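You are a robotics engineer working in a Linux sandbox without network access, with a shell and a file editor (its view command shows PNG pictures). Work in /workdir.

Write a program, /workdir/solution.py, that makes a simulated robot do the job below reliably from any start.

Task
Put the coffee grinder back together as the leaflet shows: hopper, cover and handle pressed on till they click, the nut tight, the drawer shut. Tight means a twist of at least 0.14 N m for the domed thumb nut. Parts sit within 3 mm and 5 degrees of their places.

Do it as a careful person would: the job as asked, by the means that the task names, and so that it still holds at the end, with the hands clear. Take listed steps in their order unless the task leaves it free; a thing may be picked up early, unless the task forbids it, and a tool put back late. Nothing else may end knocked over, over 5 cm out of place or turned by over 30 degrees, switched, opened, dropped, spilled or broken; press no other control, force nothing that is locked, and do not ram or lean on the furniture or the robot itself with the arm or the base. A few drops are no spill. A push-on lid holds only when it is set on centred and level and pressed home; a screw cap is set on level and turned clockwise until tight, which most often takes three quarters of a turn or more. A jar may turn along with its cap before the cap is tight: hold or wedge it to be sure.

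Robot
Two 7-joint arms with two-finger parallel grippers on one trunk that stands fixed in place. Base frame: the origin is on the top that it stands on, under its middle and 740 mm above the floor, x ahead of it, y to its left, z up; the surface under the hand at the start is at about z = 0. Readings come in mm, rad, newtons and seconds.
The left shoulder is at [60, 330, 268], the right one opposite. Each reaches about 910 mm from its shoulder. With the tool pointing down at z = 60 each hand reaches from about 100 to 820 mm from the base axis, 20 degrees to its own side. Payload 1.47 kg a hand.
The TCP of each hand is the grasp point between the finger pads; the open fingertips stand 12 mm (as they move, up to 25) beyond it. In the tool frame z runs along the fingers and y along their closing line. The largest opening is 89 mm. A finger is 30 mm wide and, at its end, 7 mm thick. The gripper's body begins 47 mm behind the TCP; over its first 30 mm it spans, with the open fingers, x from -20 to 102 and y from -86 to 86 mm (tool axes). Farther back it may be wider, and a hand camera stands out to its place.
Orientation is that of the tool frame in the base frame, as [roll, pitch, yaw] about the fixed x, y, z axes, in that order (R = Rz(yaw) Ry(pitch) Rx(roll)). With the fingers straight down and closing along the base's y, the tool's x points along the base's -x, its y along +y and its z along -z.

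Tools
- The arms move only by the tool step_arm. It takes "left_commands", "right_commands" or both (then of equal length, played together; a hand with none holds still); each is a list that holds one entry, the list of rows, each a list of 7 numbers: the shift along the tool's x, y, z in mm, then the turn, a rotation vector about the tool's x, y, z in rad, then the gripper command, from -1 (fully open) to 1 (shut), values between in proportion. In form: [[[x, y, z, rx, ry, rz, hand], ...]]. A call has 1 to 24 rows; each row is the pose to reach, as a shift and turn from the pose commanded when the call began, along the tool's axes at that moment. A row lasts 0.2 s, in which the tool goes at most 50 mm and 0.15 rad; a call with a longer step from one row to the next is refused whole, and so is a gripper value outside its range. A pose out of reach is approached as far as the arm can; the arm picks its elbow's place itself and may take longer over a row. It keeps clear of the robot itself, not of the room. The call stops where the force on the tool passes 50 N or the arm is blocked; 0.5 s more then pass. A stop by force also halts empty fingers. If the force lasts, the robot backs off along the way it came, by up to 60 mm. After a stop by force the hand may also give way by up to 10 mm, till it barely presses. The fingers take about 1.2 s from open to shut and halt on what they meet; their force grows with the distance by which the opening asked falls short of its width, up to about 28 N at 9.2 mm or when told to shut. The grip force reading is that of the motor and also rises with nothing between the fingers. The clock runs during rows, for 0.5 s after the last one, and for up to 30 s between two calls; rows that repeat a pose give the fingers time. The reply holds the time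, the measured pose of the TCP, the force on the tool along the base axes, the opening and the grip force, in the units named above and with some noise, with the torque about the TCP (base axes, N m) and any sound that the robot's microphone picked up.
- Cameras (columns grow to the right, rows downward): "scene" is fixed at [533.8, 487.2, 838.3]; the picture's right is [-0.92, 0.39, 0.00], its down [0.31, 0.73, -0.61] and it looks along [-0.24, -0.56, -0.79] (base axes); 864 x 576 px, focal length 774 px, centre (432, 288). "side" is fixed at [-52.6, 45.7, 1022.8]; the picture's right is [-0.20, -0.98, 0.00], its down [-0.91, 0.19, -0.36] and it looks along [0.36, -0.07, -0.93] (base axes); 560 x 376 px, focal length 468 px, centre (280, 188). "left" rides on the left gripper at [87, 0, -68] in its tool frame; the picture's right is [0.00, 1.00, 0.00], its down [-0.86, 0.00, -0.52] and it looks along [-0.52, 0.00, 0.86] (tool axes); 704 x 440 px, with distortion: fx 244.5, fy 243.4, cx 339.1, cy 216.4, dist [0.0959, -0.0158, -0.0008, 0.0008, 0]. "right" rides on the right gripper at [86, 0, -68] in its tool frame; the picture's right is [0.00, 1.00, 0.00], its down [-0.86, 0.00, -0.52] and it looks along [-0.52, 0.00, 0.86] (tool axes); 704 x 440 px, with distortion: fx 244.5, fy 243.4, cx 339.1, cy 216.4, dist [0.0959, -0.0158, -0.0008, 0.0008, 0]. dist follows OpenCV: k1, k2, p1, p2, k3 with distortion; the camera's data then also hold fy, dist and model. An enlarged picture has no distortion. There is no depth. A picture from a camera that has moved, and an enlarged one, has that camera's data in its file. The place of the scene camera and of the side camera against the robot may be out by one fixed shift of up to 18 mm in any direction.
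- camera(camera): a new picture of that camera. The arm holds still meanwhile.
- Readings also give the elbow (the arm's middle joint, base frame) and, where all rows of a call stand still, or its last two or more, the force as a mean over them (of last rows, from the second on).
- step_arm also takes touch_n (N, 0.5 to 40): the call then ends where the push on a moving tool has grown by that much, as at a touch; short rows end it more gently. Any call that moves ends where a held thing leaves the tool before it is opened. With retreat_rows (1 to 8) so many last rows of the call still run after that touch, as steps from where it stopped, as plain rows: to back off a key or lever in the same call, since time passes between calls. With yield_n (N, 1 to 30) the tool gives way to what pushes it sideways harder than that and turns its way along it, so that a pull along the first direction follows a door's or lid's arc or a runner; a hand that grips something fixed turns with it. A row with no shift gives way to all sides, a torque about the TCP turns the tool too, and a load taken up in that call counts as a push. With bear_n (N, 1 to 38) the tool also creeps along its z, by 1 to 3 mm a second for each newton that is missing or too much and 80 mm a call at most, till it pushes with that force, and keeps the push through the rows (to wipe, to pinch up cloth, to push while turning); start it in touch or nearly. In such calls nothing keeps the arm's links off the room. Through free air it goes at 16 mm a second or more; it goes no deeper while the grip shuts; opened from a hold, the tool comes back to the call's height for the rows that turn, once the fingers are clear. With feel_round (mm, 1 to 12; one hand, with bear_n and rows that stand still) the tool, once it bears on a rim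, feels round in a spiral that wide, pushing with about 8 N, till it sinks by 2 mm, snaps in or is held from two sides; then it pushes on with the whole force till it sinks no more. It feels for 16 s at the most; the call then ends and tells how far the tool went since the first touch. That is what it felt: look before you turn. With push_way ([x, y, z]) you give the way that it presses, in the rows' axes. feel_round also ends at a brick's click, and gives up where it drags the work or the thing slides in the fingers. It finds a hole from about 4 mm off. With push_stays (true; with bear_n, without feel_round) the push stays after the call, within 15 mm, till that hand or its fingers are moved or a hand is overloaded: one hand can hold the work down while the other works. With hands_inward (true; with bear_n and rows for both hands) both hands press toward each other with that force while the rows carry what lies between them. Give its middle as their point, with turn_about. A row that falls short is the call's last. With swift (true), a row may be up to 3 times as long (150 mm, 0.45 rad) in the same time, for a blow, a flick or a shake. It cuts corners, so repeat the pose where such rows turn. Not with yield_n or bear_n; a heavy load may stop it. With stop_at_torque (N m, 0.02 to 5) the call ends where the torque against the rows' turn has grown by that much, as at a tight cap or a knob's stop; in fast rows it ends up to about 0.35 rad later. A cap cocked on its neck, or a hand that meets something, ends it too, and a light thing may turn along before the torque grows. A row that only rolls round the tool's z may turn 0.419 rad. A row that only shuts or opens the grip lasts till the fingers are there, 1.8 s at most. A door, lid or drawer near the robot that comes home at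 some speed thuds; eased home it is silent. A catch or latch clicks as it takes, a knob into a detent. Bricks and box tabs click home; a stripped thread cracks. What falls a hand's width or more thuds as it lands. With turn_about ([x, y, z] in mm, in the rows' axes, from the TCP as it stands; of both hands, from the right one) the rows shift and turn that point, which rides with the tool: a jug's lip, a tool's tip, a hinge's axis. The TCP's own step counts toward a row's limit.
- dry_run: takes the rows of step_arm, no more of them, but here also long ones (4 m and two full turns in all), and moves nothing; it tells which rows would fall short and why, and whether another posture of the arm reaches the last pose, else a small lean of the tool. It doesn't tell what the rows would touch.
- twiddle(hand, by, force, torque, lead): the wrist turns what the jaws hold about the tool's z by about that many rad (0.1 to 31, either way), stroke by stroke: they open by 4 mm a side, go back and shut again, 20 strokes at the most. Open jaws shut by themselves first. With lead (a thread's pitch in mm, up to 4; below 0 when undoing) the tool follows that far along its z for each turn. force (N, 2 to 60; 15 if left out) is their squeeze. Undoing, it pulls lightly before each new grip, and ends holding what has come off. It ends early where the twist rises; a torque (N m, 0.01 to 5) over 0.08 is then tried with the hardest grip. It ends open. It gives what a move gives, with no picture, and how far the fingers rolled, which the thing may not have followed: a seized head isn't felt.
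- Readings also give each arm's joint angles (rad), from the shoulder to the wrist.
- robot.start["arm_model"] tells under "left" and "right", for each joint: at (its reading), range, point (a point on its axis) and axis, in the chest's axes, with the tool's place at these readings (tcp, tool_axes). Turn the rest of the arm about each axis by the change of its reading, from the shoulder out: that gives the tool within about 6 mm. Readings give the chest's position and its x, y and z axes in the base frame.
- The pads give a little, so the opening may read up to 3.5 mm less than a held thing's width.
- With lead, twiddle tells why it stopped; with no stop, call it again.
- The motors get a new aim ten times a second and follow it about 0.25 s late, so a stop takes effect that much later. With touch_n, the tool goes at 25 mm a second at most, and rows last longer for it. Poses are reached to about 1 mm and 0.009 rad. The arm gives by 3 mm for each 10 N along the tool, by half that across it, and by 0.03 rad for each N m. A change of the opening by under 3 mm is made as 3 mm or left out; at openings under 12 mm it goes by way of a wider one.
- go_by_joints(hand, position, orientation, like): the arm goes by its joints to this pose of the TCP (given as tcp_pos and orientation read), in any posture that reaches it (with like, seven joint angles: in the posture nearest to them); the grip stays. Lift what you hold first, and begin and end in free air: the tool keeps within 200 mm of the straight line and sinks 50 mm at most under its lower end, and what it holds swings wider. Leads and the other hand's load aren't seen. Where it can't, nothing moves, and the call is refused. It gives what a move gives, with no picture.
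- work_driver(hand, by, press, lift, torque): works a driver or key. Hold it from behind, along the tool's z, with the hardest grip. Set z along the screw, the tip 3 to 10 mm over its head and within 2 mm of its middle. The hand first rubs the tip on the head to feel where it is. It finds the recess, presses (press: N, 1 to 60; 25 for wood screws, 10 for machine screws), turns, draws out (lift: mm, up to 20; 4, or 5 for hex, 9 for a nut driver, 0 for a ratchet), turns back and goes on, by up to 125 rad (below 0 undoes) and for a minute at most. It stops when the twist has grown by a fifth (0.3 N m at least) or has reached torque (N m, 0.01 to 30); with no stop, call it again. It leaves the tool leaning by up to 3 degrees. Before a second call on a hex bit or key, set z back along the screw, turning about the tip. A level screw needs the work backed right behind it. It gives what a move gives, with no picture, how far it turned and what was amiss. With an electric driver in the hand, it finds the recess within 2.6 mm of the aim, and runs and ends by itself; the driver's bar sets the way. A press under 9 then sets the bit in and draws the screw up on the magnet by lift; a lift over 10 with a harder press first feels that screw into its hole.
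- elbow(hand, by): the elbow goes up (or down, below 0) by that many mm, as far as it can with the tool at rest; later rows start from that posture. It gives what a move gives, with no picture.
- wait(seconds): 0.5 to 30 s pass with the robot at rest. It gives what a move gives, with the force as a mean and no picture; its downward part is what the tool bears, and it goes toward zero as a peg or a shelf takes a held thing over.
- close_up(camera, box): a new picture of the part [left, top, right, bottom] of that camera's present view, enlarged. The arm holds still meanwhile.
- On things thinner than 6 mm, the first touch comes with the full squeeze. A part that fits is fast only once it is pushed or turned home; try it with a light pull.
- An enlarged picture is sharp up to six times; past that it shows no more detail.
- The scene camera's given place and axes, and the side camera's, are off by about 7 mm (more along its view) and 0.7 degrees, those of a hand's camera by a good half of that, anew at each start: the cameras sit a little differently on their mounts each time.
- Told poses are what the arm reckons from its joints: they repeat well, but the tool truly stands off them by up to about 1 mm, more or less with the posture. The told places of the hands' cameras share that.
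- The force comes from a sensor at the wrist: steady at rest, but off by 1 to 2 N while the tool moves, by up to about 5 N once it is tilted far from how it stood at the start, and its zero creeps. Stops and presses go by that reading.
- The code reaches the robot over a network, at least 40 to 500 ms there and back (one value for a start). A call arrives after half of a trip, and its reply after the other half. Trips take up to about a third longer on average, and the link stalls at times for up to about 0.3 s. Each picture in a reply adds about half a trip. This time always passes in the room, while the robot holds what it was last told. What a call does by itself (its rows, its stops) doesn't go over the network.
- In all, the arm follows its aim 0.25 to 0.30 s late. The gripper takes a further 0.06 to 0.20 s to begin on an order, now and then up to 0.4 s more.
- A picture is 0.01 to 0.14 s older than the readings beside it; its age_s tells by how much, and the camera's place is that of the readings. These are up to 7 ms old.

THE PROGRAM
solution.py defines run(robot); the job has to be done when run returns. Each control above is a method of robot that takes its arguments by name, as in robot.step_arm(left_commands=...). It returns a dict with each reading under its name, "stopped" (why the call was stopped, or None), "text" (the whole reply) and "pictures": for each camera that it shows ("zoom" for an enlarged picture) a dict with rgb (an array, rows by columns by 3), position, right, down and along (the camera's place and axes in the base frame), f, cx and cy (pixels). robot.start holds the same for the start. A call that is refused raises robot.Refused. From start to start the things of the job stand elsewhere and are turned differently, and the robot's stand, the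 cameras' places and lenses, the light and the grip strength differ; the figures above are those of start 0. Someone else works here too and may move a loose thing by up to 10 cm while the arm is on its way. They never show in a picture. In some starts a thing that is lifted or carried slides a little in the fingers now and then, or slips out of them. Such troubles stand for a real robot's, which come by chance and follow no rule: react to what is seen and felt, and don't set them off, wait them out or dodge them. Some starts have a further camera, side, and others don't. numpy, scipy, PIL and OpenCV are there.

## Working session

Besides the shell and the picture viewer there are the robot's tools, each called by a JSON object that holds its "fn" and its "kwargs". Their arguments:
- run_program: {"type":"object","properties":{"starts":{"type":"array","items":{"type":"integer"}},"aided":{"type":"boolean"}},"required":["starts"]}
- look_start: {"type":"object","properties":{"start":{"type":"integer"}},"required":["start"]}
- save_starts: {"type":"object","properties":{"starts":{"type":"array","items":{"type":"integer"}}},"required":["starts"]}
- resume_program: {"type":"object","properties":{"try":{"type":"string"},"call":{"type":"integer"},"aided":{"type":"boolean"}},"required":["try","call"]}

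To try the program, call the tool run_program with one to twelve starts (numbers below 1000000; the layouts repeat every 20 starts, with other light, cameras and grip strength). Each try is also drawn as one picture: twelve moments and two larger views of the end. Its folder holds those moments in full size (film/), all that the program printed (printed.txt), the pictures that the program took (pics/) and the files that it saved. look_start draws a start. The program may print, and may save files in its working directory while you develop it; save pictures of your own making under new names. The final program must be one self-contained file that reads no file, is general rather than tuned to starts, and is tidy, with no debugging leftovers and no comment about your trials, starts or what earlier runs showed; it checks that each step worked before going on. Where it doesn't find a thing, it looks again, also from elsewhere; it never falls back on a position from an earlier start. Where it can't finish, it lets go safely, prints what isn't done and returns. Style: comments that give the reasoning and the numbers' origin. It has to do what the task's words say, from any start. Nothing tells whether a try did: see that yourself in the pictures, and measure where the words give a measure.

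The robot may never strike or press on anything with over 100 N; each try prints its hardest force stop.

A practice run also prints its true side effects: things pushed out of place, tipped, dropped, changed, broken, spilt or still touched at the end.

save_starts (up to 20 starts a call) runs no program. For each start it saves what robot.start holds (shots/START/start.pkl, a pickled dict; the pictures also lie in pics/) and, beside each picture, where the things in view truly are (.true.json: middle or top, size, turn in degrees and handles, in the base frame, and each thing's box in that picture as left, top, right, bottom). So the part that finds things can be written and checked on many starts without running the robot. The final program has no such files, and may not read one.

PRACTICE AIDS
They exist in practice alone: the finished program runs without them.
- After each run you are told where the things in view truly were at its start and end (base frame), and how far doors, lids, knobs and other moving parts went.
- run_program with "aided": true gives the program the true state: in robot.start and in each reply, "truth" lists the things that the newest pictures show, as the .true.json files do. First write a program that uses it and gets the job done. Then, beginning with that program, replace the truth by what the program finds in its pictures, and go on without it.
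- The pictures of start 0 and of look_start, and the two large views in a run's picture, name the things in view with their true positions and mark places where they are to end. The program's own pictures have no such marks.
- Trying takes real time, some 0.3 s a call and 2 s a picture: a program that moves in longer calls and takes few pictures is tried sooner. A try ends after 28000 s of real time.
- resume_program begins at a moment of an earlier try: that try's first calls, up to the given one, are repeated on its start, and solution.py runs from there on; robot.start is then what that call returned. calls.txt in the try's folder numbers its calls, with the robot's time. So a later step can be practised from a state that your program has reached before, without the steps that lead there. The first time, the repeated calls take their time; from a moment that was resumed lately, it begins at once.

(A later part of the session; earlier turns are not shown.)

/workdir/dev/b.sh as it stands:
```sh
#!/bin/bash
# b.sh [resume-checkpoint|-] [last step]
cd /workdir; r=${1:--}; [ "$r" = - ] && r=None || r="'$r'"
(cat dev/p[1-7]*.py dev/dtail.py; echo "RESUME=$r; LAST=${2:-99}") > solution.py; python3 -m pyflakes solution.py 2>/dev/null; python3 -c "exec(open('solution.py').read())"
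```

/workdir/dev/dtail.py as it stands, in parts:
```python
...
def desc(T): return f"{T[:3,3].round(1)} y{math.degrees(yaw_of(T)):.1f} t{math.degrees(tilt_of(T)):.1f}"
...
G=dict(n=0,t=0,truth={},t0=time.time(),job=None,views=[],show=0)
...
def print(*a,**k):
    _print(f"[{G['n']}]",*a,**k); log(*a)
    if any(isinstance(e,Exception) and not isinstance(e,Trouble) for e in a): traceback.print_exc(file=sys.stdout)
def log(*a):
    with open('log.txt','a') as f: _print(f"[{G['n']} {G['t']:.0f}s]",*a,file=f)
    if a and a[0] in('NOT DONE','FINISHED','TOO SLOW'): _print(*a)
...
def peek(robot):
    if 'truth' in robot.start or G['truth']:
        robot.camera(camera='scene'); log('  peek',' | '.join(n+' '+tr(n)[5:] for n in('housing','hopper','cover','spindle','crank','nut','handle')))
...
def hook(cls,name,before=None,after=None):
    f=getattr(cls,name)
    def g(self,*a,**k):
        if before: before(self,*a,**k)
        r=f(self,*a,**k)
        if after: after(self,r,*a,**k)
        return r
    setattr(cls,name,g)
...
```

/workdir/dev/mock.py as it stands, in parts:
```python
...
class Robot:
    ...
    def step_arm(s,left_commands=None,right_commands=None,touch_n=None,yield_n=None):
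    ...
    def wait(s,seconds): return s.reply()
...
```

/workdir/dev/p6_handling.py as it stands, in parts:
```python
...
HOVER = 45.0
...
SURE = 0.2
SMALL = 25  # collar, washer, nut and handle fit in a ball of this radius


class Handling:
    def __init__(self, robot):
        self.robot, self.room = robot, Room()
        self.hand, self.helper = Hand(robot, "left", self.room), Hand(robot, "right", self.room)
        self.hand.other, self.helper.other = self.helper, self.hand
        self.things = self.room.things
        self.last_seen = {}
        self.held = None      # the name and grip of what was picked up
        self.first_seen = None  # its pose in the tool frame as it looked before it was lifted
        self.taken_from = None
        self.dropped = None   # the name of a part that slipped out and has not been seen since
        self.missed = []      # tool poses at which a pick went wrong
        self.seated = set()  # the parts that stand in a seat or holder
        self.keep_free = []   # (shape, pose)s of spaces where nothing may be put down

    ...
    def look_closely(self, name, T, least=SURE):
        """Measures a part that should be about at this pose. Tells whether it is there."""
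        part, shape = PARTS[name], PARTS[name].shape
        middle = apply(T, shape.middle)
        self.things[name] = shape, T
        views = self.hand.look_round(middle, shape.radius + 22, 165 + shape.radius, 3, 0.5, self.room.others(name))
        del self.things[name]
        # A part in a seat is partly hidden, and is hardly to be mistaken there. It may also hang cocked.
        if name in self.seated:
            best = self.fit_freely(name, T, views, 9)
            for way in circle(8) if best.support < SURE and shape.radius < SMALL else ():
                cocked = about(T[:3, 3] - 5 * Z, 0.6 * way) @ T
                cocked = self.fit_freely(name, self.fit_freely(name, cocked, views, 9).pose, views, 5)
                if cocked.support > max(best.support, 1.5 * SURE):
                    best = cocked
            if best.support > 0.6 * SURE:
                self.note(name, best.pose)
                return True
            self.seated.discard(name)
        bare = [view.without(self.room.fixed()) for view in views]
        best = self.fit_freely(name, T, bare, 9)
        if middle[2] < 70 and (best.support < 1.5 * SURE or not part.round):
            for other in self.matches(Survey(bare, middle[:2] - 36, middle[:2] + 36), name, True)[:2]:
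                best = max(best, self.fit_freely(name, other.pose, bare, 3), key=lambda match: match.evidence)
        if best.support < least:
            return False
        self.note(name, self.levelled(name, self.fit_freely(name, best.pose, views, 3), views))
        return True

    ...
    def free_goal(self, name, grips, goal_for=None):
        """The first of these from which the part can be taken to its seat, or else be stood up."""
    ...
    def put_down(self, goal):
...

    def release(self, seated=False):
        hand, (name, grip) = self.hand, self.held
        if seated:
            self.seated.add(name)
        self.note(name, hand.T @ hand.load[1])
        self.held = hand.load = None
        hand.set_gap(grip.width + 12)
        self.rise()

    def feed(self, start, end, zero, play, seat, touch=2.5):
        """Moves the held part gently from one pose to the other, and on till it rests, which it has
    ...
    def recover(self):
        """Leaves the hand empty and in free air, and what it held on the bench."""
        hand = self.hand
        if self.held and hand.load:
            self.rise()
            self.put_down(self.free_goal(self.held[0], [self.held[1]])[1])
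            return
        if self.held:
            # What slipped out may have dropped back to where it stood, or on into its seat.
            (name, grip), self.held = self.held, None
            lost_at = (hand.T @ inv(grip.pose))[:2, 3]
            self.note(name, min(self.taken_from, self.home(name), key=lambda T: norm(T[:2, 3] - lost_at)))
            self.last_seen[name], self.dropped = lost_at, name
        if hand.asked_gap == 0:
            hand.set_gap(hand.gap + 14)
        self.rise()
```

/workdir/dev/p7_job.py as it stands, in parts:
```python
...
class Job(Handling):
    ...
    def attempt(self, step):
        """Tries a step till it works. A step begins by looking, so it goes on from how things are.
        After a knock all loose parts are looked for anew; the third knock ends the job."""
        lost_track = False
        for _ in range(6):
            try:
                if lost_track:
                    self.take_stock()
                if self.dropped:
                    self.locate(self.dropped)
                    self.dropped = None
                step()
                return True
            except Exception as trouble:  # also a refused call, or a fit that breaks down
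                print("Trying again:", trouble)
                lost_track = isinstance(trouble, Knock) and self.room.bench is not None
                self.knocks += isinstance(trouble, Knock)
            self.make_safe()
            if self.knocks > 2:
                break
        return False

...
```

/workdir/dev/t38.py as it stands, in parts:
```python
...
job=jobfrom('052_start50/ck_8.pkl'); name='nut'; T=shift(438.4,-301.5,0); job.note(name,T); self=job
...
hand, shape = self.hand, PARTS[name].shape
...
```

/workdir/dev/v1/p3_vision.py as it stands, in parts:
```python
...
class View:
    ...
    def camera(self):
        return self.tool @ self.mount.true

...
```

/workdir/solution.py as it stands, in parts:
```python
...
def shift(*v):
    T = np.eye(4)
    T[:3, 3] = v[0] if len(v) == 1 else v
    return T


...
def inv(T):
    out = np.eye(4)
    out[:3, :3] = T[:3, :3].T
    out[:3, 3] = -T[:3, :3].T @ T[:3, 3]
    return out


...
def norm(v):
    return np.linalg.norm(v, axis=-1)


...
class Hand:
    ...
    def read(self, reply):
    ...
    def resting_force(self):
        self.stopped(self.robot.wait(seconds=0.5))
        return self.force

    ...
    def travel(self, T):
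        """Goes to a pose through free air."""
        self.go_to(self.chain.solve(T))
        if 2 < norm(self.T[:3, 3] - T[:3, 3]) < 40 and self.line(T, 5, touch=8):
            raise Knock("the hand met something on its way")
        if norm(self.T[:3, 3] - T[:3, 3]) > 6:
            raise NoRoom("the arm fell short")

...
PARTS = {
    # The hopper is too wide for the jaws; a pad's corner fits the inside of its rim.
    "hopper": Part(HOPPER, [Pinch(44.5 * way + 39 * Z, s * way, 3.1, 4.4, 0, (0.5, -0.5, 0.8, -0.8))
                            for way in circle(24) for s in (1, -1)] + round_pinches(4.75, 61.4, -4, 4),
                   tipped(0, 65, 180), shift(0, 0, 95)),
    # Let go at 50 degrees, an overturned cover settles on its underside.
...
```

View /tmp/pm127a.png

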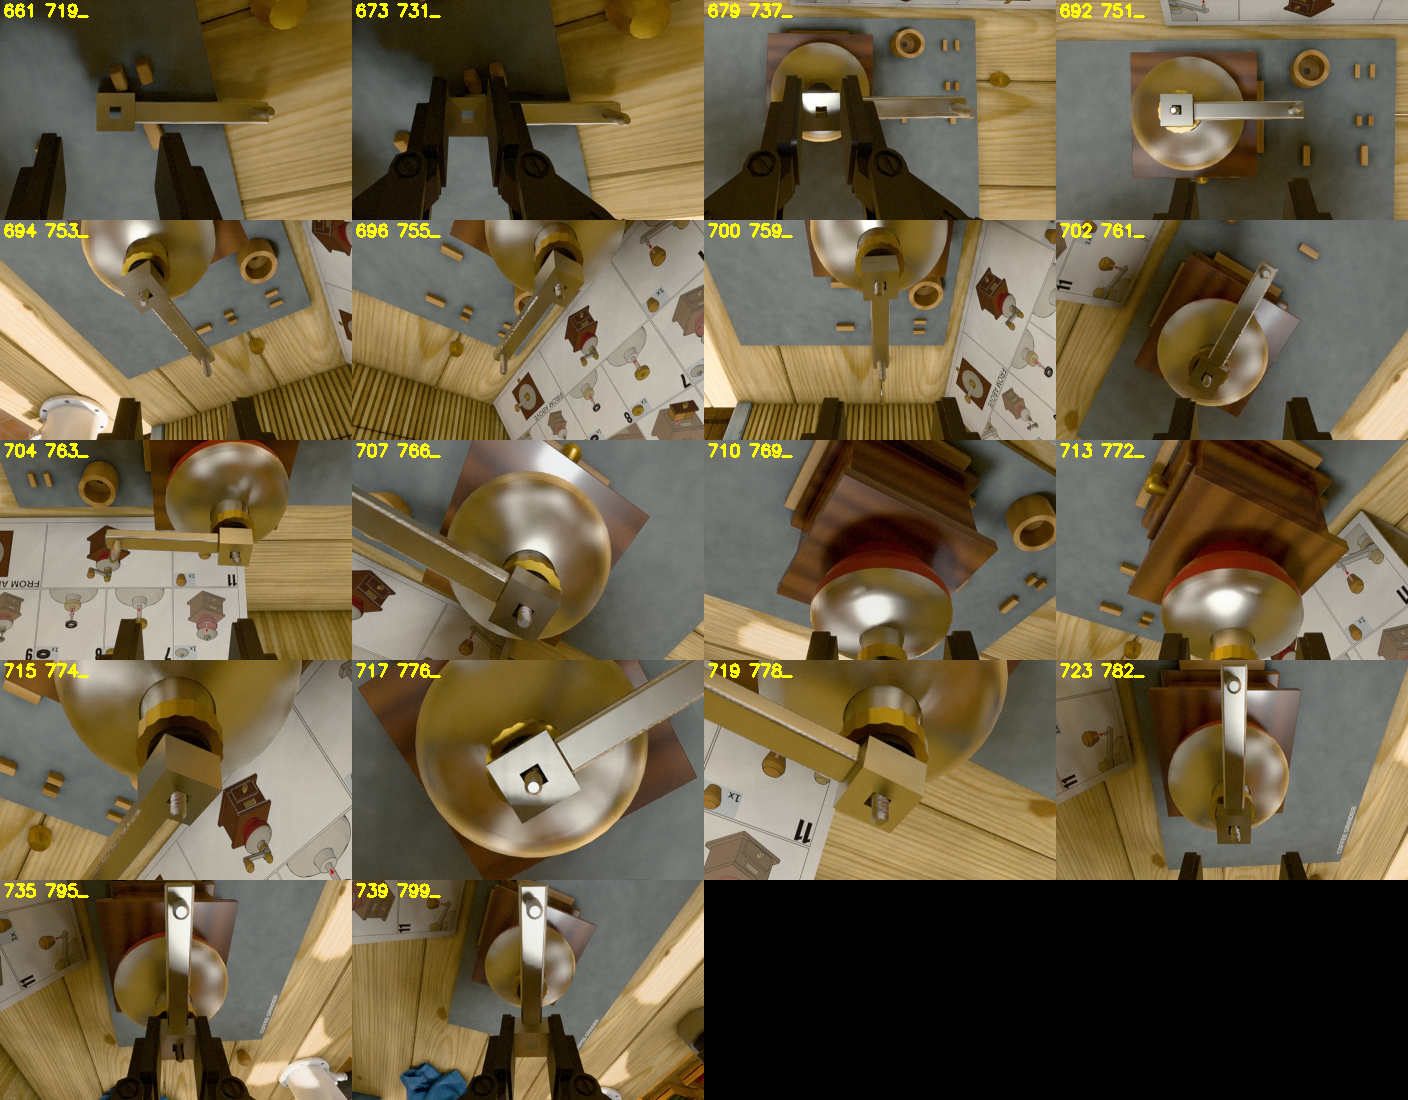

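View /tmp/pm127b.png

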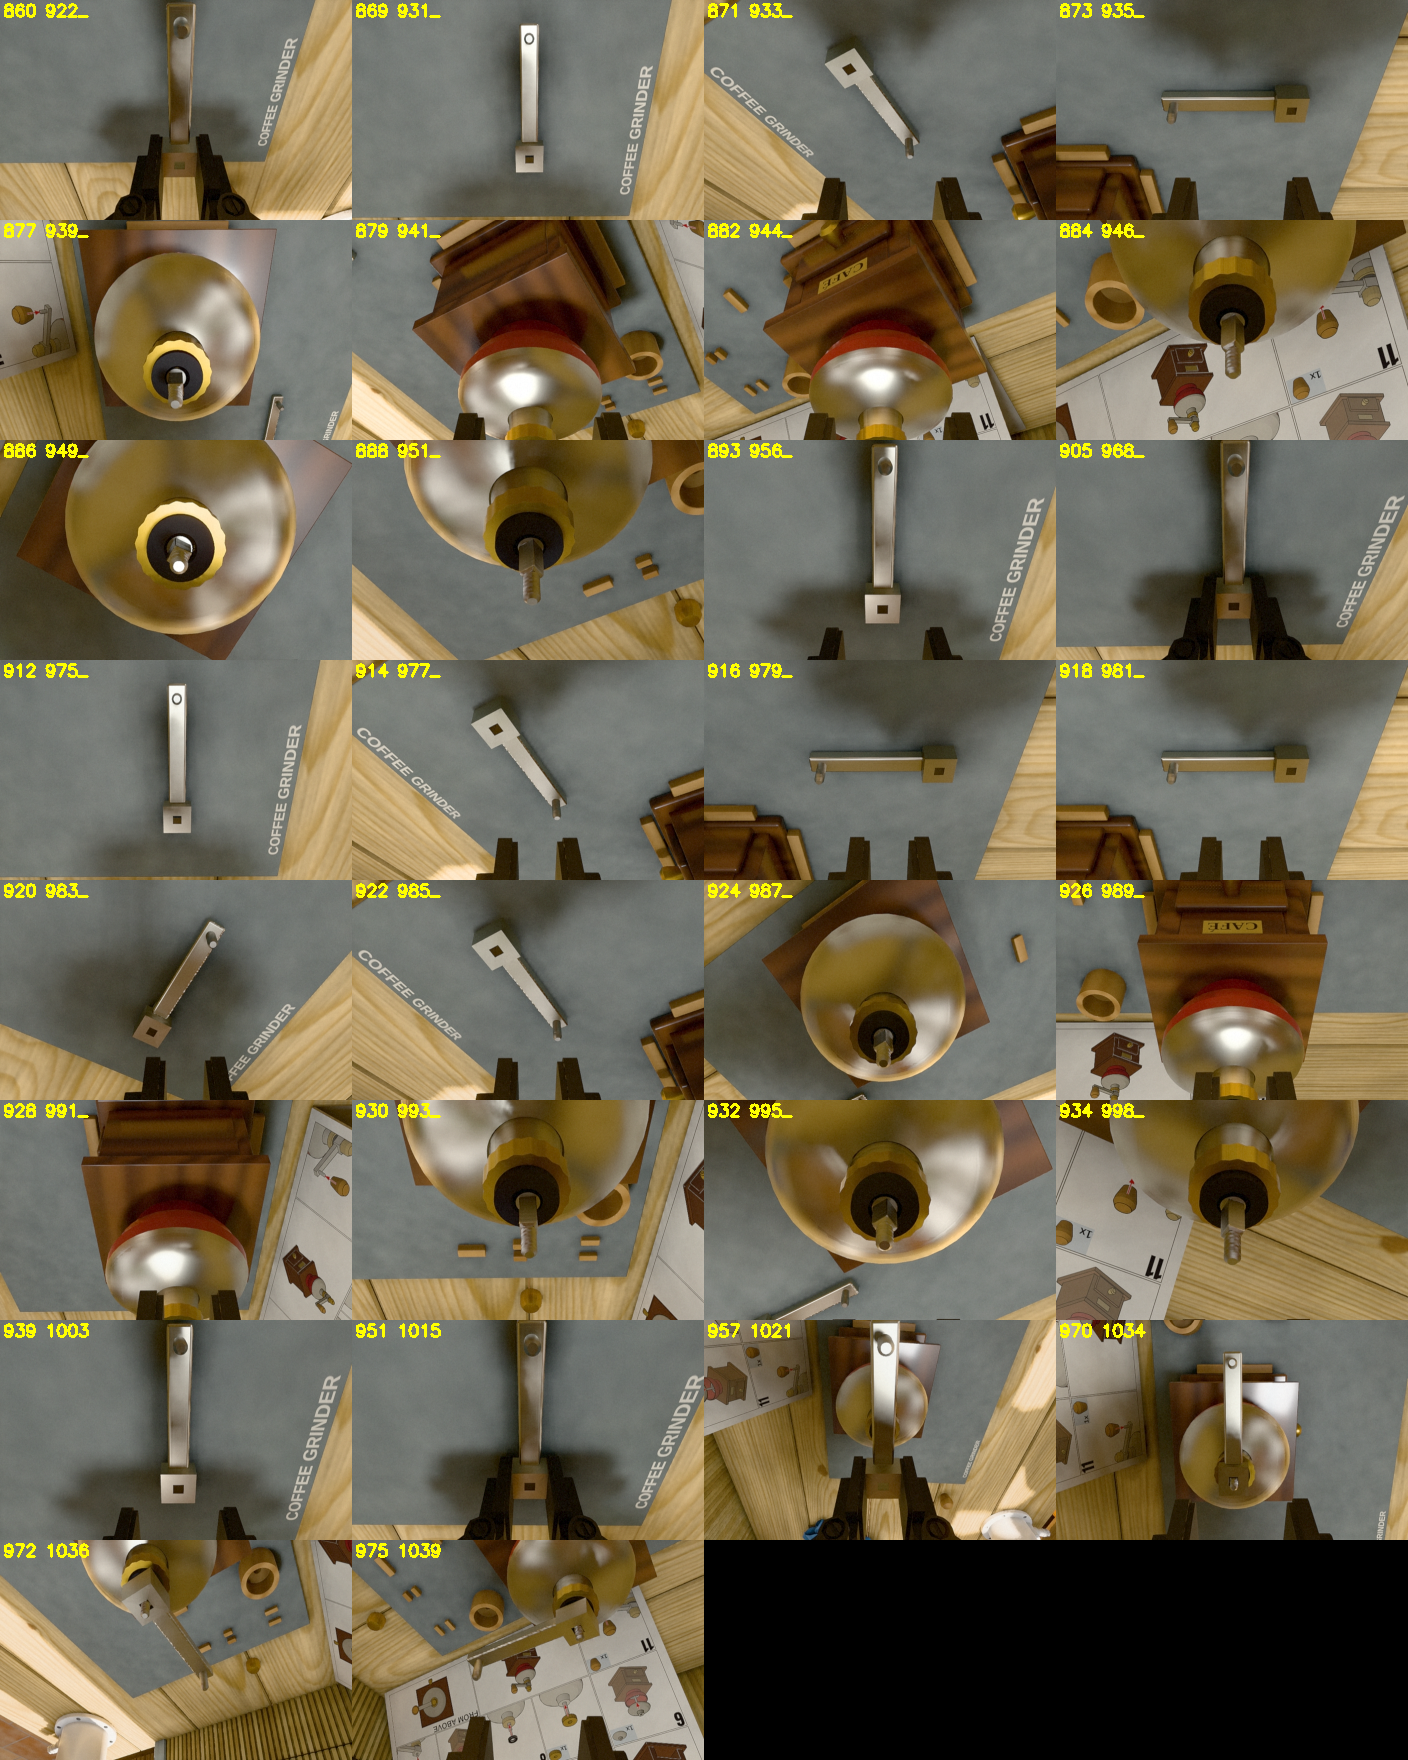

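```bash
cd /workdir; mkdir -p dev/v2 && cp dev/p[0-7]* dev/dtail.py dev/v2/ && python3 - <<'E'
import re
def sub(path,old,new):
    s=open(path).read(); assert s.count(old)==1,(path,old,s.count(old)); open(path,'w').write(s.replace(old,new))
p='dev/p6_handling.py'
sub(p,"""SMALL = 25  # collar, washer, nut and handle fit in a ball of this radius
""","""SMALL = 25  # collar, washer, nut and handle fit in a ball of this radius
LONGEST_SLIDE = 25  # so much of the spindle's shank can pass between the pads
""")
sub(p,"""        self.taken_from = None
""","""        self.taken_from = None  # the pose that it had, and whether that was a seat or holder
        self.was_seated = False
""")
sub(p,"""        del self.things[name]
        self.seated.discard(name)
        self.held, self.taken_from, hand.load = (name, grip), T, (shape, inv(grip.pose))
""","""        del self.things[name]
        self.taken_from, self.was_seated = T, name in self.seated
        self.seated.discard(name)
        self.held, hand.load = (name, grip), (shape, inv(grip.pose))
""")
sub(p,"""    def release(self, seated=False):
""","""    def put_back(self):
        \"\"\"A grip that suits no free place, such as an upright one on the spindle, still suits the place that
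        the part came from. It may have slid down unseen, so the way allows for that and the hand feels for it.\"\"\"
        hand, (name, grip), place = self.hand, self.held, self.taken_from
        above, lowest = shift(HOVER * Z) @ place, shift(-LONGEST_SLIDE * Z) @ place
        hand.load = PARTS[name].shape, inv(place @ grip.pose) @ lowest
        hand.travel(above @ inv(hand.load[1]))
        self.feed(above, lowest, hand.resting_force(), 1.2, seat=LONGEST_SLIDE + 3, touch=4)
        hand.load = PARTS[name].shape, inv(hand.T) @ place
        self.release(self.was_seated)

    def release(self, seated=False):
""")
sub(p,"""            self.put_down(self.free_goal(self.held[0], [self.held[1]])[1])
            return
""","""            try:
                self.put_down(self.free_goal(self.held[0], [self.held[1]])[1])
            except NoRoom:
                self.put_back()
            return
""")
p='dev/p7_job.py'
sub(p,"""        \"\"\"Tries a step till it works. A step begins by looking, so it goes on from how things are.
        After a knock all loose parts are looked for anew; the third knock ends the job.\"\"\"
        lost_track = False
        for _ in range(6):
            try:
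                if lost_track:
""","""        \"\"\"Tries a step till it works. A step begins with an empty hand and by looking, so it goes on from
        how things are. After a knock all loose parts are looked for anew; the third knock ends the job.\"\"\"
        lost_track = False
        for _ in range(8):
            try:
                if self.held:
                    self.recover()
                if lost_track:
""")
E
diff dev/v2/p6_handling.py dev/p6_handling.py; cat runs/067_start122/pics/000_left.json; echo
cat > dev/fake.py <<'E'

# ---- dev only: make the program believe once that the spindle hangs 20 mm higher than it does
_cl=Handling.check_load
def _fake(s):
    _cl(s)
    if s.held[0]=='spindle' and not G.get('faked') and norm(np.array(s.robot.start['pictures']['left']['position'])-POS122)>0.5:
        G['faked']=1; s.hand.load=s.hand.load[0],s.hand.load[1]@shift(12*Z); log('FAKE SLIDE')
Handling.check_load=_fake
hook(Handling,'put_back',before=lambda s: log('put_back',desc(s.taken_from),s.was_seated),after=lambda s,r: peek(s.robot))
E
dev/b.sh - 3; (python3 -c "import json;print('POS122=',json.load(open('runs/067_start122/pics/000_left.json'))['position'])"; cat dev/fake.py) >> solution.py; python3 -c "exec(open('solution.py').read())"
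```

```text
12a13
> LONGEST_SLIDE = 25  # so much of the spindle's shank can pass between the pads
24c25,26
<         self.taken_from = None
---
>         self.taken_from = None  # the pose that it had, and whether that was a seat or holder
>         self.was_seated = False
246a249
>         self.taken_from, self.was_seated = T, name in self.seated
248c251
<         self.held, self.taken_from, hand.load = (name, grip), T, (shape, inv(grip.pose))
---
>         self.held, hand.load = (name, grip), (shape, inv(grip.pose))
391a395,405
>     def put_back(self):
>         """A grip that suits no free place, such as an upright one on the spindle, still suits the place that
>         the part came from. It may have slid down unseen, so the way allows for that and the hand feels for it."""
>         hand, (name, grip), place = self.hand, self.held, self.taken_from
>         above, lowest = shift(HOVER * Z) @ place, shift(-LONGEST_SLIDE * Z) @ place
>         hand.load = PARTS[name].shape, inv(place @ grip.pose) @ lowest
>         hand.travel(above @ inv(hand.load[1]))
>         self.feed(above, lowest, hand.resting_force(), 1.2, seat=LONGEST_SLIDE + 3, touch=4)
>         hand.load = PARTS[name].shape, inv(hand.T) @ place
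>         self.release(self.was_seated)
> 
449c463,466
<             self.put_down(self.free_goal(self.held[0], [self.held[1]])[1])
---
>             try:
>                 self.put_down(self.free_goal(self.held[0], [self.held[1]])[1])
>             except NoRoom:
>                 self.put_back()
{"position": [376.7, 13.8, 451.0], "right": [-0.0017, 1.0, 0.001], "down": [0.8561, 0.001, 0.5168], "along": [0.5168, 0.0017, -0.8561], "f": 244.5, "cx": 339.1, "cy": 216.4, "fy": 243.4, "dist": [0.0959, -0.0158, -0.0008, 0.0008, 0], "model": "radial", "age_s": 0.038}
```

{"fn": "run_program", "kwargs": {"starts": [122,1001,13,5], "aided": true}}

```text
start 122: the program ran to its end; ended at 598 s after 349 calls; force stops 0; side effects: none; picture: runs/068_start122/film.png
truly, at the start (base frame, mm): grounds drawer middle [233.0, -240.0, 29.0], turned -43.0 degrees; burr ring middle [261.0, -55.0, 26.0], turned -142.0 degrees; burr spindle middle [475.0, -180.0, 86.0], turned -90.0 degrees; knurled collar middle [475.0, -250.0, 20.0], turned -90.0 degrees; fibre washer middle [415.0, -250.0, 20.0], turned -90.0 degrees; grinder crank middle [435.0, -307.0, 9.0], turned -5.0 degrees; bean hopper middle [522.0, 196.0, 27.0], turned 158.0 degrees; hopper cover middle [343.0, 115.0, 29.0], turned -90.0 degrees; domed thumb nut middle [420.0, -180.0, 20.0], turned -90.0 degrees; crank handle middle [262.0, 36.0, 27.0], turned 101.0 degrees; grinder housing middle [420.0, -55.0, 58.0], turned -90.0 degrees; blue hand towel middle [208.0, -487.0, 585.0], its own corners [[335.0, -486.0, 433.0], [98.0, -484.0, 444.0], [73.0, -489.0, 456.0], [343.0, -496.0, 461.0]], 6% lying open; coffee grinder work board middle [365.0, -55.0, 21.0], turned -90.0 degrees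; coffee grinder leaflet middle [633.0, -193.0, 133.0], turned -90.0 degrees
truly, at the end (base frame, mm): grounds drawer middle [226.0, -241.0, 29.0], turned -45.0 degrees; burr ring middle [181.0, 85.0, 16.0], turned -143.0 degrees; burr spindle middle [475.0, -180.0, 86.0], turned -90.0 degrees; knurled collar middle [475.0, -250.0, 20.0], turned -90.0 degrees; fibre washer middle [415.0, -250.0, 20.0], turned -90.0 degrees; grinder crank middle [435.0, -307.0, 9.0], turned -5.0 degrees; bean hopper middle [522.0, 196.0, 27.0], turned 158.0 degrees; hopper cover middle [343.0, 115.0, 29.0], turned -90.0 degrees; domed thumb nut middle [420.0, -180.0, 20.0], turned -90.0 degrees; crank handle middle [262.0, 36.0, 27.0], turned 101.0 degrees; blue hand towel middle [208.0, -487.0, 585.0], its own corners [[335.0, -486.0, 433.0], [98.0, -479.0, 444.0], [73.0, -489.0, 456.0], [343.0, -496.0, 461.0]], 6% lying open; grinder housing middle [420.0, -55.0, 58.0], turned -90.0 degrees; coffee grinder work board middle [365.0, -55.0, 21.0], turned -90.0 degrees
[131] Trying again: it slipped out of the fingers
[164] Trying again: the fingers missed the drawer
[194] Trying again: the fingers missed the drawer
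[224] Trying again: the fingers missed the drawer
[254] Trying again: the fingers missed the drawer
[284] Trying again: the fingers missed the drawer
[314] Trying again: the fingers missed the drawer
[344] Trying again: the fingers missed the drawer
NOT DONE drawer

start 1001: the program ran to its end; ended at 817 s after 517 calls; force stops 0; side effects: none; picture: runs/068_start1001/film.png
truly, at the start (base frame, mm): grounds drawer middle [208.0, -316.0, 29.0], turned 177.0 degrees; burr ring middle [230.0, 183.0, 16.0], turned -176.0 degrees; burr spindle middle [425.0, -230.0, 86.0], turned -90.0 degrees; knurled collar middle [425.0, -300.0, 20.0], turned -90.0 degrees; fibre washer middle [365.0, -300.0, 20.0], turned -90.0 degrees; grinder crank middle [350.0, -332.0, 24.0], turned 124.0 degrees; bean hopper middle [202.0, -128.0, 32.0], turned -155.0 degrees; hopper cover middle [293.0, 65.0, 29.0], turned -90.0 degrees; domed thumb nut middle [432.0, -389.0, 10.0], turned 73.0 degrees; crank handle middle [175.0, 7.0, 27.0], turned 109.0 degrees; grinder housing middle [370.0, -105.0, 58.0], turned -90.0 degrees; coffee grinder work board middle [315.0, -105.0, 21.0], turned -90.0 degrees
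truly, at the end (base frame, mm): grounds drawer middle [354.0, -105.0, 39.0], turned -90.0 degrees; burr ring middle [372.0, -105.0, 99.0], turned -179.0 degrees; burr spindle middle [370.0, -101.0, 139.0], turned -86.0 degrees; knurled collar middle [425.0, -300.0, 20.0], turned -90.0 degrees; fibre washer middle [365.0, -300.0, 20.0], turned -90.0 degrees; grinder crank middle [350.0, -336.0, 24.0], turned 125.0 degrees; bean hopper middle [110.0, 155.0, 22.0], turned -96.0 degrees; hopper cover middle [293.0, 65.0, 29.0], turned -90.0 degrees; domed thumb nut middle [432.0, -389.0, 10.0], turned 73.0 degrees; crank handle middle [175.0, 7.0, 27.0], turned 109.0 degrees; grinder housing middle [371.0, -104.0, 58.0], turned -90.0 degrees; coffee grinder work board middle [315.0, -105.0, 21.0], turned -90.0 degrees; coffee grinder leaflet middle [588.0, -262.0, 133.0], turned -91.0 degrees
[451] Trying again: the spindle does not go in
FINISHED

start 13: the program ran to its end; ended at 967 s after 501 calls; force stops 0; side effects: none; picture: runs/068_start13/film.png
truly, at the start (base frame, mm): grounds drawer middle [200.0, -278.0, 29.0], turned -34.0 degrees; burr ring middle [249.0, 189.0, 16.0], turned 4.0 degrees; burr spindle middle [425.0, -230.0, 86.0], turned -90.0 degrees; knurled collar middle [425.0, -300.0, 20.0], turned -90.0 degrees; fibre washer middle [365.0, -300.0, 20.0], turned -90.0 degrees; grinder crank middle [323.0, -260.0, 30.0], turned -90.0 degrees; bean hopper middle [413.0, 118.0, 32.0], turned 113.0 degrees; hopper cover middle [181.0, -48.0, 29.0], turned -116.0 degrees; domed thumb nut middle [370.0, -230.0, 20.0], turned -90.0 degrees; crank handle middle [186.0, 160.0, 17.0], turned -74.0 degrees; coffee grinder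 leaflet middle [584.0, -269.0, 133.0], turned -92.0 degrees; grinder housing middle [370.0, -105.0, 58.0], turned -90.0 degrees; coffee grinder work board middle [315.0, -105.0, 21.0], turned -90.0 degrees
truly, at the end (base frame, mm): grounds drawer middle [354.0, -104.0, 39.0], turned -90.0 degrees; burr ring middle [372.0, -105.0, 99.0], turned -27.0 degrees; burr spindle middle [372.0, -105.0, 139.0], turned -82.0 degrees; knurled collar middle [425.0, -300.0, 20.0], turned -90.0 degrees; fibre washer middle [365.0, -300.0, 20.0], turned -90.0 degrees; grinder crank middle [323.0, -260.0, 30.0], turned -90.0 degrees; bean hopper middle [413.0, 118.0, 32.0], turned 113.0 degrees; hopper cover middle [271.0, 54.0, 29.0], turned -86.0 degrees; domed thumb nut middle [370.0, -230.0, 20.0], turned -90.0 degrees; crank handle middle [186.0, 160.0, 17.0], turned -74.0 degrees; grinder housing middle [371.0, -105.0, 58.0], turned -90.0 degrees; coffee grinder work board middle [315.0, -105.0, 21.0], turned -90.0 degrees; coffee grinder leaflet middle [584.0, -269.0, 133.0], turned -92.0 degrees
[438] Trying again: the spindle does not go in
FINISHED

start 5: the program ran to its end; ended at 702 s after 456 calls; force stops 0; side effects: none; picture: runs/068_start5/film.png
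truly, at the start (base frame, mm): grounds drawer middle [229.0, -83.0, 29.0], turned 94.0 degrees; burr ring middle [307.0, 210.0, 16.0], turned -54.0 degrees; burr spindle middle [475.0, -180.0, 86.0], turned -90.0 degrees; knurled collar middle [475.0, -250.0, 20.0], turned -90.0 degrees; fibre washer middle [415.0, -250.0, 20.0], turned -90.0 degrees; grinder crank middle [373.0, -245.0, 30.0], turned 43.0 degrees; bean hopper middle [486.0, 88.0, 32.0], turned 23.0 degrees; hopper cover middle [280.0, 81.0, 29.0], turned -180.0 degrees; domed thumb nut middle [429.0, -333.0, 10.0], turned -153.0 degrees; crank handle middle [424.0, 217.0, 17.0], turned 49.0 degrees; blue hand towel middle [208.0, -487.0, 585.0], its own corners [[335.0, -486.0, 433.0], [100.0, -479.0, 443.0], [70.0, -503.0, 455.0], [343.0, -496.0, 461.0]], 7% lying open; grinder housing middle [420.0, -55.0, 58.0], turned -90.0 degrees; coffee grinder work board middle [365.0, -55.0, 21.0], turned -90.0 degrees; coffee grinder leaflet middle [635.0, -218.0, 133.0], turned -91.0 degrees
truly, at the end (base frame, mm): grounds drawer middle [404.0, -54.0, 39.0], turned -90.0 degrees; burr ring middle [422.0, -54.0, 99.0], turned -85.0 degrees; burr spindle middle [422.0, -54.0, 139.0], turned -79.0 degrees; knurled collar middle [475.0, -250.0, 20.0], turned -90.0 degrees; fibre washer middle [415.0, -250.0, 20.0], turned -90.0 degrees; grinder crank middle [373.0, -245.0, 30.0], turned 43.0 degrees; bean hopper middle [486.0, 88.0, 32.0], turned 23.0 degrees; hopper cover middle [280.0, 81.0, 29.0], turned -180.0 degrees; domed thumb nut middle [429.0, -333.0, 10.0], turned -153.0 degrees; crank handle middle [424.0, 217.0, 17.0], turned 49.0 degrees; grinder housing middle [421.0, -54.0, 58.0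], turned -90.0 degrees; coffee grinder work board middle [365.0, -55.0, 21.0], turned -90.0 degrees; coffee grinder leaflet middle [635.0, -218.0, 133.0], turned -91.0 degrees; blue hand towel middle [208.0, -487.0, 585.0], its own corners [[335.0, -486.0, 433.0], [100.0, -479.0, 443.0], [70.0, -503.0, 455.0], [343.0, -496.0, 461.0]], 7% lying open
[392] Trying again: the spindle does not go in
FINISHED
```

```bash
cd /workdir; grep -v "matches" runs/068_start122/log.txt | sed -n '1,200p' | awk -F'[][ ]' '$2>=95 && $2<=230' | cut -c1-220; echo; sed -n '/FAKE/,$p' runs/068_start1001/log.txt | grep -v "  force" | cut -c1-200 | head -40
```

```text
[97 192s]  fit seen_in_hand ring 0.58 e111 [260.9 -53.5  26.6] y0.4 t0.4 moved [0.4 0.  0.7] 0.4deg TRUE [261.0, -55.0, 26.0] y-142.0 t0
[98 194s]  gap 51.5
[98 194s] put_down [180.6  86.8   0. ] y0.0 t0.0
[101 197s]  fit seen_in_hand ring 0.61 e119 [180.3  86.9  62.1] y0.0 t0.3 moved [-0.2 -0.1  0.5] 0.2deg TRUE [180.0, 86.0, 61.0] y-143.0 t0
[101 197s]  load [0. 0. 0.] y0.0 t0.0 51.5 TRUE [180.0, 86.0, 61.0] y-143.0 t0
[113 218s]  fit look_closely ring 0.52 e334 [181.5  86.5  16.5] y-0.1 t0.1 moved [ 0.8 -0.2  0.1] 0.4deg TRUE [181.0, 85.0, 16.0] y-143.0 t0
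[113 218s]  fit look_closely ring 0.55 e356 [181.5  86.5  16.6] y-0.1 t0.1 moved [0. 0. 0.] 0.0deg TRUE [181.0, 85.0, 16.0] y-143.0 t0
[113 218s]  fit levelled ring 0.54 e351 [181.5  86.4  16. ] y-0.1 t0.0 moved [-0.  -0.1  0. ] 0.0deg TRUE [181.0, 85.0, 16.0] y-143.0 t0
[113 218s] pick drawer lean 0.00 cost 0.9 gap 85 w 69 [20.    0.   30.52]
[118 228s]  fit pick drawer 0.26 e60 [ 234.  -238.4   29.2] y47.2 t0.0 moved [-0.3 -0.3  0. ] 0.1deg TRUE [233.0, -240.0, 29.0] y-43.0 t0
[130 243s]  fit seen_in_hand drawer 0.27 e30 [ 232.8 -237.    30.3] y46.8 t1.9 moved [-0.7  0.6  1. ] 2.0deg TRUE [232.0, -238.0, 29.0] y-43.0 t0
[131 245s] STOP step_arm stopped in row 5 (left hand): the held thing left the tool; the commanded pose is now the measured one
[131 245s] Trying again: it slipped out of the fingers
[136 251s]   peek housing [420.0, -55.0, 58.0] y-90.0 t0 | hopper [522.0, 196.0, 27.0] y158.0 t10 | cover [343.0, 115.0, 29.0] y-90.0 t0 | spindle [475.0, -180.0, 86.0] y-90.0 t0 | crank [435.0, -307.0, 9.0] y-5.0 t90 | 
[142 260s]  fit look_closely drawer 0.33 e312 [ 226.7 -239.5   28.4] y45.1 t0.4 moved [-7.6 -1.4 -0.8] 2.0deg TRUE [226.0, -241.0, 29.0] y-45.0 t0
[142 260s]  fit look_closely drawer 0.34 e320 [ 226.7 -239.6   28.5] y45.2 t0.3 moved [ 0.1 -0.  -0.1] 0.2deg TRUE [226.0, -241.0, 29.0] y-45.0 t0
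[142 260s]  fit look_closely drawer 0.20 e111 [ 227.  -239.9   27.7] y45.1 t175.8 moved [-0.1  0.  -0.6] 0.6deg TRUE [226.0, -241.0, 29.0] y-45.0 t0
[142 260s]  fit look_closely drawer 0.35 e341 [ 226.7 -239.6   28.5] y45.2 t0.2 moved [0. 0. 0.] 0.0deg TRUE [226.0, -241.0, 29.0] y-45.0 t0
[142 260s]  fit levelled drawer 0.36 e349 [ 226.7 -239.6   29.2] y45.2 t0.0 moved [-0. -0.  0.] 0.1deg TRUE [226.0, -241.0, 29.0] y-45.0 t0
[149 271s]  fit look_closely drawer 0.34 e328 [ 227.1 -239.7   29. ] y45.3 t0.6 moved [ 0.5 -0.1 -0.2] 0.6deg TRUE [226.0, -241.0, 29.0] y-45.0 t0
[149 271s]  fit look_closely drawer 0.33 e320 [ 227.1 -239.7   29.1] y45.2 t0.5 moved [-0.1  0.  -0.3] 0.2deg TRUE [226.0, -241.0, 29.0] y-45.0 t0
[149 271s]  fit look_closely drawer 0.25 e162 [ 227.3 -240.1   28.2] y45.1 t175.9 moved [-0.  -0.2 -0.4] 0.3deg TRUE [226.0, -241.0, 29.0] y-45.0 t0
[149 271s]  fit look_closely drawer 0.35 e349 [ 227.1 -239.7   29.1] y45.3 t0.6 moved [ 0.  -0.   0.1] 0.1deg TRUE [226.0, -241.0, 29.0] y-45.0 t0
[149 271s]  fit levelled drawer 0.33 e320 [ 227.  -239.6   29.2] y45.2 t0.0 moved [-0.1  0.1  0. ] 0.1deg TRUE [226.0, -241.0, 29.0] y-45.0 t0
[149 271s] pick drawer lean 0.00 cost 1.8 gap 85 w 69 [20.    0.   30.52]
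[153 281s]  fit pick drawer 0.26 e59 [ 226.5 -239.8   29.2] y45.1 t0.0 moved [-0.5 -0.2  0. ] 0.1deg TRUE [226.0, -241.0, 29.0] y-45.0 t0
[164 294s] Trying again: the fingers missed the drawer
[169 302s]   peek housing [420.0, -55.0, 58.0] y-90.0 t0 | hopper [522.0, 196.0, 27.0] y158.0 t10 | cover [343.0, 115.0, 29.0] y-90.0 t0 | spindle [475.0, -180.0, 86.0] y-90.0 t0 | crank [435.0, -307.0, 9.0] y-5.0 t90 | 
[176 311s]  fit look_closely drawer 0.33 e307 [ 226.6 -239.5   28.4] y45.2 t0.2 moved [-0.4  0.1 -0.8] 0.2deg TRUE [226.0, -241.0, 29.0] y-45.0 t0
[176 311s]  fit look_closely drawer 0.33 e309 [ 226.6 -239.5   28.4] y45.2 t0.2 moved [ 0.   0.  -0.3] 0.4deg TRUE [226.0, -241.0, 29.0] y-45.0 t0
[176 311s]  fit look_closely drawer 0.21 e116 [ 227.  -240.    27.7] y45.0 t175.8 moved [-0.2 -0.  -0.7] 0.7deg TRUE [226.0, -241.0, 29.0] y-45.0 t0
[176 311s]  fit look_closely drawer 0.35 e331 [ 226.6 -239.5   28.4] y45.2 t0.1 moved [ 0. -0.  0.] 0.1deg TRUE [226.0, -241.0, 29.0] y-45.0 t0
[176 311s]  fit levelled drawer 0.36 e344 [ 226.6 -239.5   29.2] y45.2 t0.0 moved [-0.1  0.   0. ] 0.1deg TRUE [226.0, -241.0, 29.0] y-45.0 t0
[176 311s] pick drawer lean 0.00 cost 5.0 gap 85 w 69 [20.    0.   30.52]
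[183 330s]  fit pick drawer 0.26 e59 [ 226.3 -239.7   29.2] y45.2 t0.0 moved [-0.3 -0.2  0. ] 0.0deg TRUE [226.0, -241.0, 29.0] y-45.0 t0
[194 342s] Trying again: the fingers missed the drawer
[199 350s]   peek housing [420.0, -55.0, 58.0] y-90.0 t0 | hopper [522.0, 196.0, 27.0] y158.0 t10 | cover [343.0, 115.0, 29.0] y-90.0 t0 | spindle [475.0, -180.0, 86.0] y-90.0 t0 | crank [435.0, -307.0, 9.0] y-5.0 t90 | 
[206 361s]  fit look_closely drawer 0.33 e305 [ 226.7 -239.5   28.3] y45.1 t0.1 moved [ 0.1 -0.  -0.9] 0.1deg TRUE [226.0, -241.0, 29.0] y-45.0 t0
[206 361s]  fit look_closely drawer 0.33 e309 [ 226.6 -239.5   28.3] y45.1 t0.1 moved [-0.   0.1 -0.3] 0.4deg TRUE [226.0, -241.0, 29.0] y-45.0 t0
[206 361s]  fit look_closely drawer 0.22 e128 [ 226.8 -240.1   27.7] y45.0 t175.8 moved [-0.3 -0.1 -0.7] 0.7deg TRUE [226.0, -241.0, 29.0] y-45.0 t0
[206 361s]  fit look_closely drawer 0.35 e333 [ 226.7 -239.5   28.3] y45.1 t0.1 moved [ 0. -0. -0.] 0.1deg TRUE [226.0, -241.0, 29.0] y-45.0 t0
[206 361s]  fit levelled drawer 0.35 e337 [ 226.6 -239.5   29.2] y45.2 t0.0 moved [-0.1 -0.   0. ] 0.0deg TRUE [226.0, -241.0, 29.0] y-45.0 t0
[206 361s] pick drawer lean 0.00 cost 8.0 gap 85 w 69 [20.    0.   30.52]
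[213 379s]  fit pick drawer 0.26 e58 [ 226.1 -239.8   29.2] y45.1 t0.0 moved [-0.5 -0.3  0. ] 0.1deg TRUE [226.0, -241.0, 29.0] y-45.0 t0
[224 391s] Trying again: the fingers missed the drawer
[229 400s]   peek housing [420.0, -55.0, 58.0] y-90.0 t0 | hopper [522.0, 196.0, 27.0] y158.0 t10 | cover [343.0, 115.0, 29.0] y-90.0 t0 | spindle [475.0, -180.0, 86.0] y-90.0 t0 | crank [435.0, -307.0, 9.0] y-5.0 t90 | 

[301 506s] FAKE SLIDE
[451 691s] Trying again: the spindle does not go in
[452 693s] put_back [ 424.9 -230.6    9.5] y-90.2 t0.1 True
[463 721s]  fed spindle [ 0.8  1.1 -0.3]
[467 725s]   peek housing [371.0, -104.0, 58.0] y-90.0 t0 | hopper [110.0, 155.0, 22.0] y-96.0 t0 | cover [293.0, 65.0, 29.0] y-90.0 t0 | spindle [425.0, -229.0, 86.0] y-86.0 t1 | crank [350.0, -335.0
[469 727s]   peek housing [371.0, -104.0, 58.0] y-90.0 t0 | hopper [110.0, 155.0, 22.0] y-96.0 t0 | cover [293.0, 65.0, 29.0] y-90.0 t0 | spindle [425.0, -229.0, 86.0] y-86.0 t1 | crank [350.0, -335.0
[476 745s]  fit look_closely spindle 0.33 e176 [ 425.1 -230.    86.1] y-90.2 t0.5 moved [0.4 0.5 0.5] 0.5deg TRUE [425.0, -229.0, 86.0] y-86.0 t1
[476 745s] pick spindle lean 0.00 cost 0.5 gap 24 w 7.9 [  0.    0.  130.8]
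[481 759s]  fit pick spindle 0.38 e72 [ 425.1 -229.9   86.1] y-90.2 t0.5 moved [-0.1  0.   0. ] 0.0deg TRUE [425.0, -229.0, 86.0] y-86.0 t1
[493 773s]  fit seen_in_hand spindle 0.22 e19 [ 424.2 -228.6   86.1] y-90.3 t1.6 moved [-0.2  1.   0.9] 1.5deg TRUE [425.0, -229.0, 86.0] y-86.0 t1
[494 775s]  gap 7.9
[497 778s]  fit seen_in_hand spindle 0.15 e9 [ 370.1 -105.3  213. ] y-90.8 t1.6 moved [-0.2 -1.6 -0.5] 2.3deg TRUE [372.0, -104.0, 214.0] y-86.0 t0
[497 778s]  load [0. 0. 0.] y-0.0 t0.0 7.9 TRUE [372.0, -104.0, 214.0] y-86.0 t0
[505 799s]  fed spindle [-0.1 -0.3 -1.1]
[515 816s]  fit look_closely spindle 0.30 e113 [ 369.8 -102.2  139.1] y-90.8 t2.9 moved [-1.3  3.4  1. ] 3.0deg TRUE [370.0, -101.0, 139.0] y-86.0 t3
[516 817s] CHECKPOINT 3 real 1320 cpu 116
[516 817s] FINISHED
```

```bash
cd /workdir; sed -n '150,170p' runs/068_start122/calls.txt; cp solution.py /tmp/dev_sol.py; cat > solution.py <<'E'
def run(robot):
    r=robot.start
    print(r['text'][:900])
    def show(r): print(r['time'],r['left_finger_gap'],r['left_grip_force'],r['left_tcp_pos'],r['left_ft_force'],r['stopped'],r.get('heard'))
    robot.camera(camera='left')
    show(robot.wait(seconds=1))
    r=robot.step_arm(left_commands=[[[0,0,0,0,0,0,1]]*8]); show(r); print(r['text'][:900])
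    robot.camera(camera='left')
    show(robot.step_arm(left_commands=[[[0,0,0,0,0,0,-1]]*8]))
    show(robot.step_arm(left_commands=[[[0,0,0,0,0,0,1]]*8]))
    show(robot.step_arm(left_commands=[[[0,0,-5*i,0,0,0,1] for i in range(1,8)]]))
    robot.camera(camera='left')
E
```

```text
150 276.0 s step_arm
151 277.1 s step_arm
152 280.9 s go_by_joints
153 281.1 s close_up
154 282.3 s step_arm
155 283.4 s step_arm
156 284.6 s step_arm
157 285.6 s step_arm
158 286.8 s step_arm
159 287.6 s step_arm
160 288.5 s step_arm
161 289.4 s step_arm
162 290.3 s step_arm
163 292.4 s step_arm
164 293.5 s step_arm
165 294.8 s step_arm
166 295.9 s step_arm
167 299.3 s step_arm
168 301.6 s step_arm
169 301.8 s camera
170 303.8 s go_by_joints
```

{"fn": "resume_program", "kwargs": {"try": "068_start122", "call": 164, "aided": true}}

```text
start 122: the program ran to its end; ended at 307 s after 8 calls; force stops 0; side effects: none; picture: runs/069_start122/film.png
truly, at the start (base frame, mm): grounds drawer middle [233.0, -240.0, 29.0], turned -43.0 degrees; burr ring middle [261.0, -55.0, 26.0], turned -142.0 degrees; burr spindle middle [475.0, -180.0, 86.0], turned -90.0 degrees; knurled collar middle [475.0, -250.0, 20.0], turned -90.0 degrees; fibre washer middle [415.0, -250.0, 20.0], turned -90.0 degrees; grinder crank middle [435.0, -307.0, 9.0], turned -5.0 degrees; bean hopper middle [522.0, 196.0, 27.0], turned 158.0 degrees; hopper cover middle [343.0, 115.0, 29.0], turned -90.0 degrees; domed thumb nut middle [420.0, -180.0, 20.0], turned -90.0 degrees; crank handle middle [262.0, 36.0, 27.0], turned 101.0 degrees; grinder housing middle [420.0, -55.0, 58.0], turned -90.0 degrees; blue hand towel middle [208.0, -487.0, 585.0], its own corners [[335.0,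 -486.0, 433.0], [98.0, -484.0, 444.0], [73.0, -489.0, 456.0], [343.0, -496.0, 461.0]], 6% lying open; coffee grinder work board middle [365.0, -55.0, 21.0], turned -90.0 degrees; coffee grinder leaflet middle [633.0, -193.0, 133.0], turned -90.0 degrees
truly, at the end (base frame, mm): grounds drawer middle [226.0, -241.0, 29.0], turned -45.0 degrees; burr ring middle [181.0, 85.0, 16.0], turned -143.0 degrees; burr spindle middle [475.0, -180.0, 86.0], turned -90.0 degrees; knurled collar middle [475.0, -250.0, 20.0], turned -90.0 degrees; fibre washer middle [415.0, -250.0, 20.0], turned -90.0 degrees; grinder crank middle [435.0, -307.0, 9.0], turned -5.0 degrees; bean hopper middle [522.0, 196.0, 27.0], turned 158.0 degrees; hopper cover middle [343.0, 115.0, 29.0], turned -90.0 degrees; domed thumb nut middle [420.0, -180.0, 20.0], turned -90.0 degrees; crank handle middle [262.0, 36.0, 27.0], turned 101.0 degrees; coffee grinder work board middle [365.0, -55.0, 21.0], turned -90.0 degrees; grinder housing middle [420.0, -55.0, 58.0], turned -90.0 degrees; blue hand towel middle [208.0, -487.0, 585.0], its own corners [[335.0, -486.0, 433.0], [98.0, -479.0, 444.0], [73.0, -489.0, 456.0], [343.0, -496.0, 461.0]], 6% lying open; coffee grinder leaflet middle [633.0, -193.0, 133.0], turned -90.0 degrees
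time: 293.5
left_tcp_pos: [216.2, -250.1, 80.9]
left_orientation: [-3.138, 0.002, -2.353]
left_ft_force: [0.2, -0.2, -0.2]
left_mean force: [0.13, -0.15, -0.17]
left_torque: [0.02, 0.02, -0.01]
left_finger_gap: 0.0
left_grip_force: 21.7
left_joint angles: [1.148, 0.607, 0.195, 1.644, -0.145, 0.902, -0.955]
left_elbow: [137.1, 135.1, 478.9]
right_tcp_pos: [499.0, -279.2, 689.2]
right_orientation: [3.14, -1.099, -0.003]
right_ft_force: [0.3, 0.4, 0.3]
right_mean force: [0.21, 0.41, 0.29]
right_torque: [-0.03, 0.06, -0.05]
right_finger_gap: 88.8
right_grip_force: 0.0
right_joint angles: [-0.093, -0.557, 0.154, 1.772, -0.002, 0.824, 0.093]
right_elbow: [-49.2, -311.9, 544.1]
left joints allow a turn about the tool's z of: [0.0, -4.538]
chest position: [-0.0, 0.0, 268.0]
chest axes: [[1.0, 0.0, 0.0], [0.0, 1.0, 0.0], [0.0, 0.0, 1.0]]
head pan, tilt: [-0.133, 1.016]
295.4 0.0 21.6 [216.2, -250.1, 80.9] [0.2, -0.2, -0.3] None None
297.7 0.0 21.5 [216.2, -250.1, 80.9] [0.1, -0.2, -0.2] None None
time: 297.7
left_tcp_pos: [216.2, -250.1, 80.9]
left_orientation: [-3.138, 0.002, -2.353]
left_ft_force: [0.1, -0.2, -0.2]
left_mean force: [0.13, -0.16, -0.15]
left_torque: [0.01, 0.01, -0.01]
left_finger_gap: 0.0
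left_grip_force: 21.5
left_joint angles: [1.148, 0.607, 0.195, 1.644, -0.145, 0.902, -0.955]
left_elbow: [137.1, 135.1, 478.9]
right_tcp_pos: [499.0, -279.2, 689.2]
right_orientation: [3.14, -1.099, -0.003]
right_ft_force: [0.2, 0.5, 0.3]
right_mean force: [0.19, 0.4, 0.32]
right_torque: [-0.04, 0.05, -0.07]
right_finger_gap: 88.8
right_grip_force: 0.2
right_joint angles: [-0.093, -0.557, 0.154, 1.772, -0.002, 0.824, 0.093]
right_elbow: [-49.2, -311.9, 544.1]
left joints allow a turn about the tool's z of: [0.0, -4.538]
chest position: [-0.0, 0.0, 268.0]
chest axes: [[1.0, 0.0, 0.0], [0.0, 1.0, 0.0], [0.0, 0.0, 1.0]]
head pan, tilt: [-0.133, 1.016]
301.5 88.8 0.0 [216.2, -250.1, 80.8] [0.1, -0.2, -0.1] None None
305.0 0.0 22.8 [216.2, -250.1, 80.7] [0.0, -0.1, -0.1] None None
307.1 0.0 23.1 [215.9, -250.2, 116.3] [-0.1, -0.3, -0.5] None None
```

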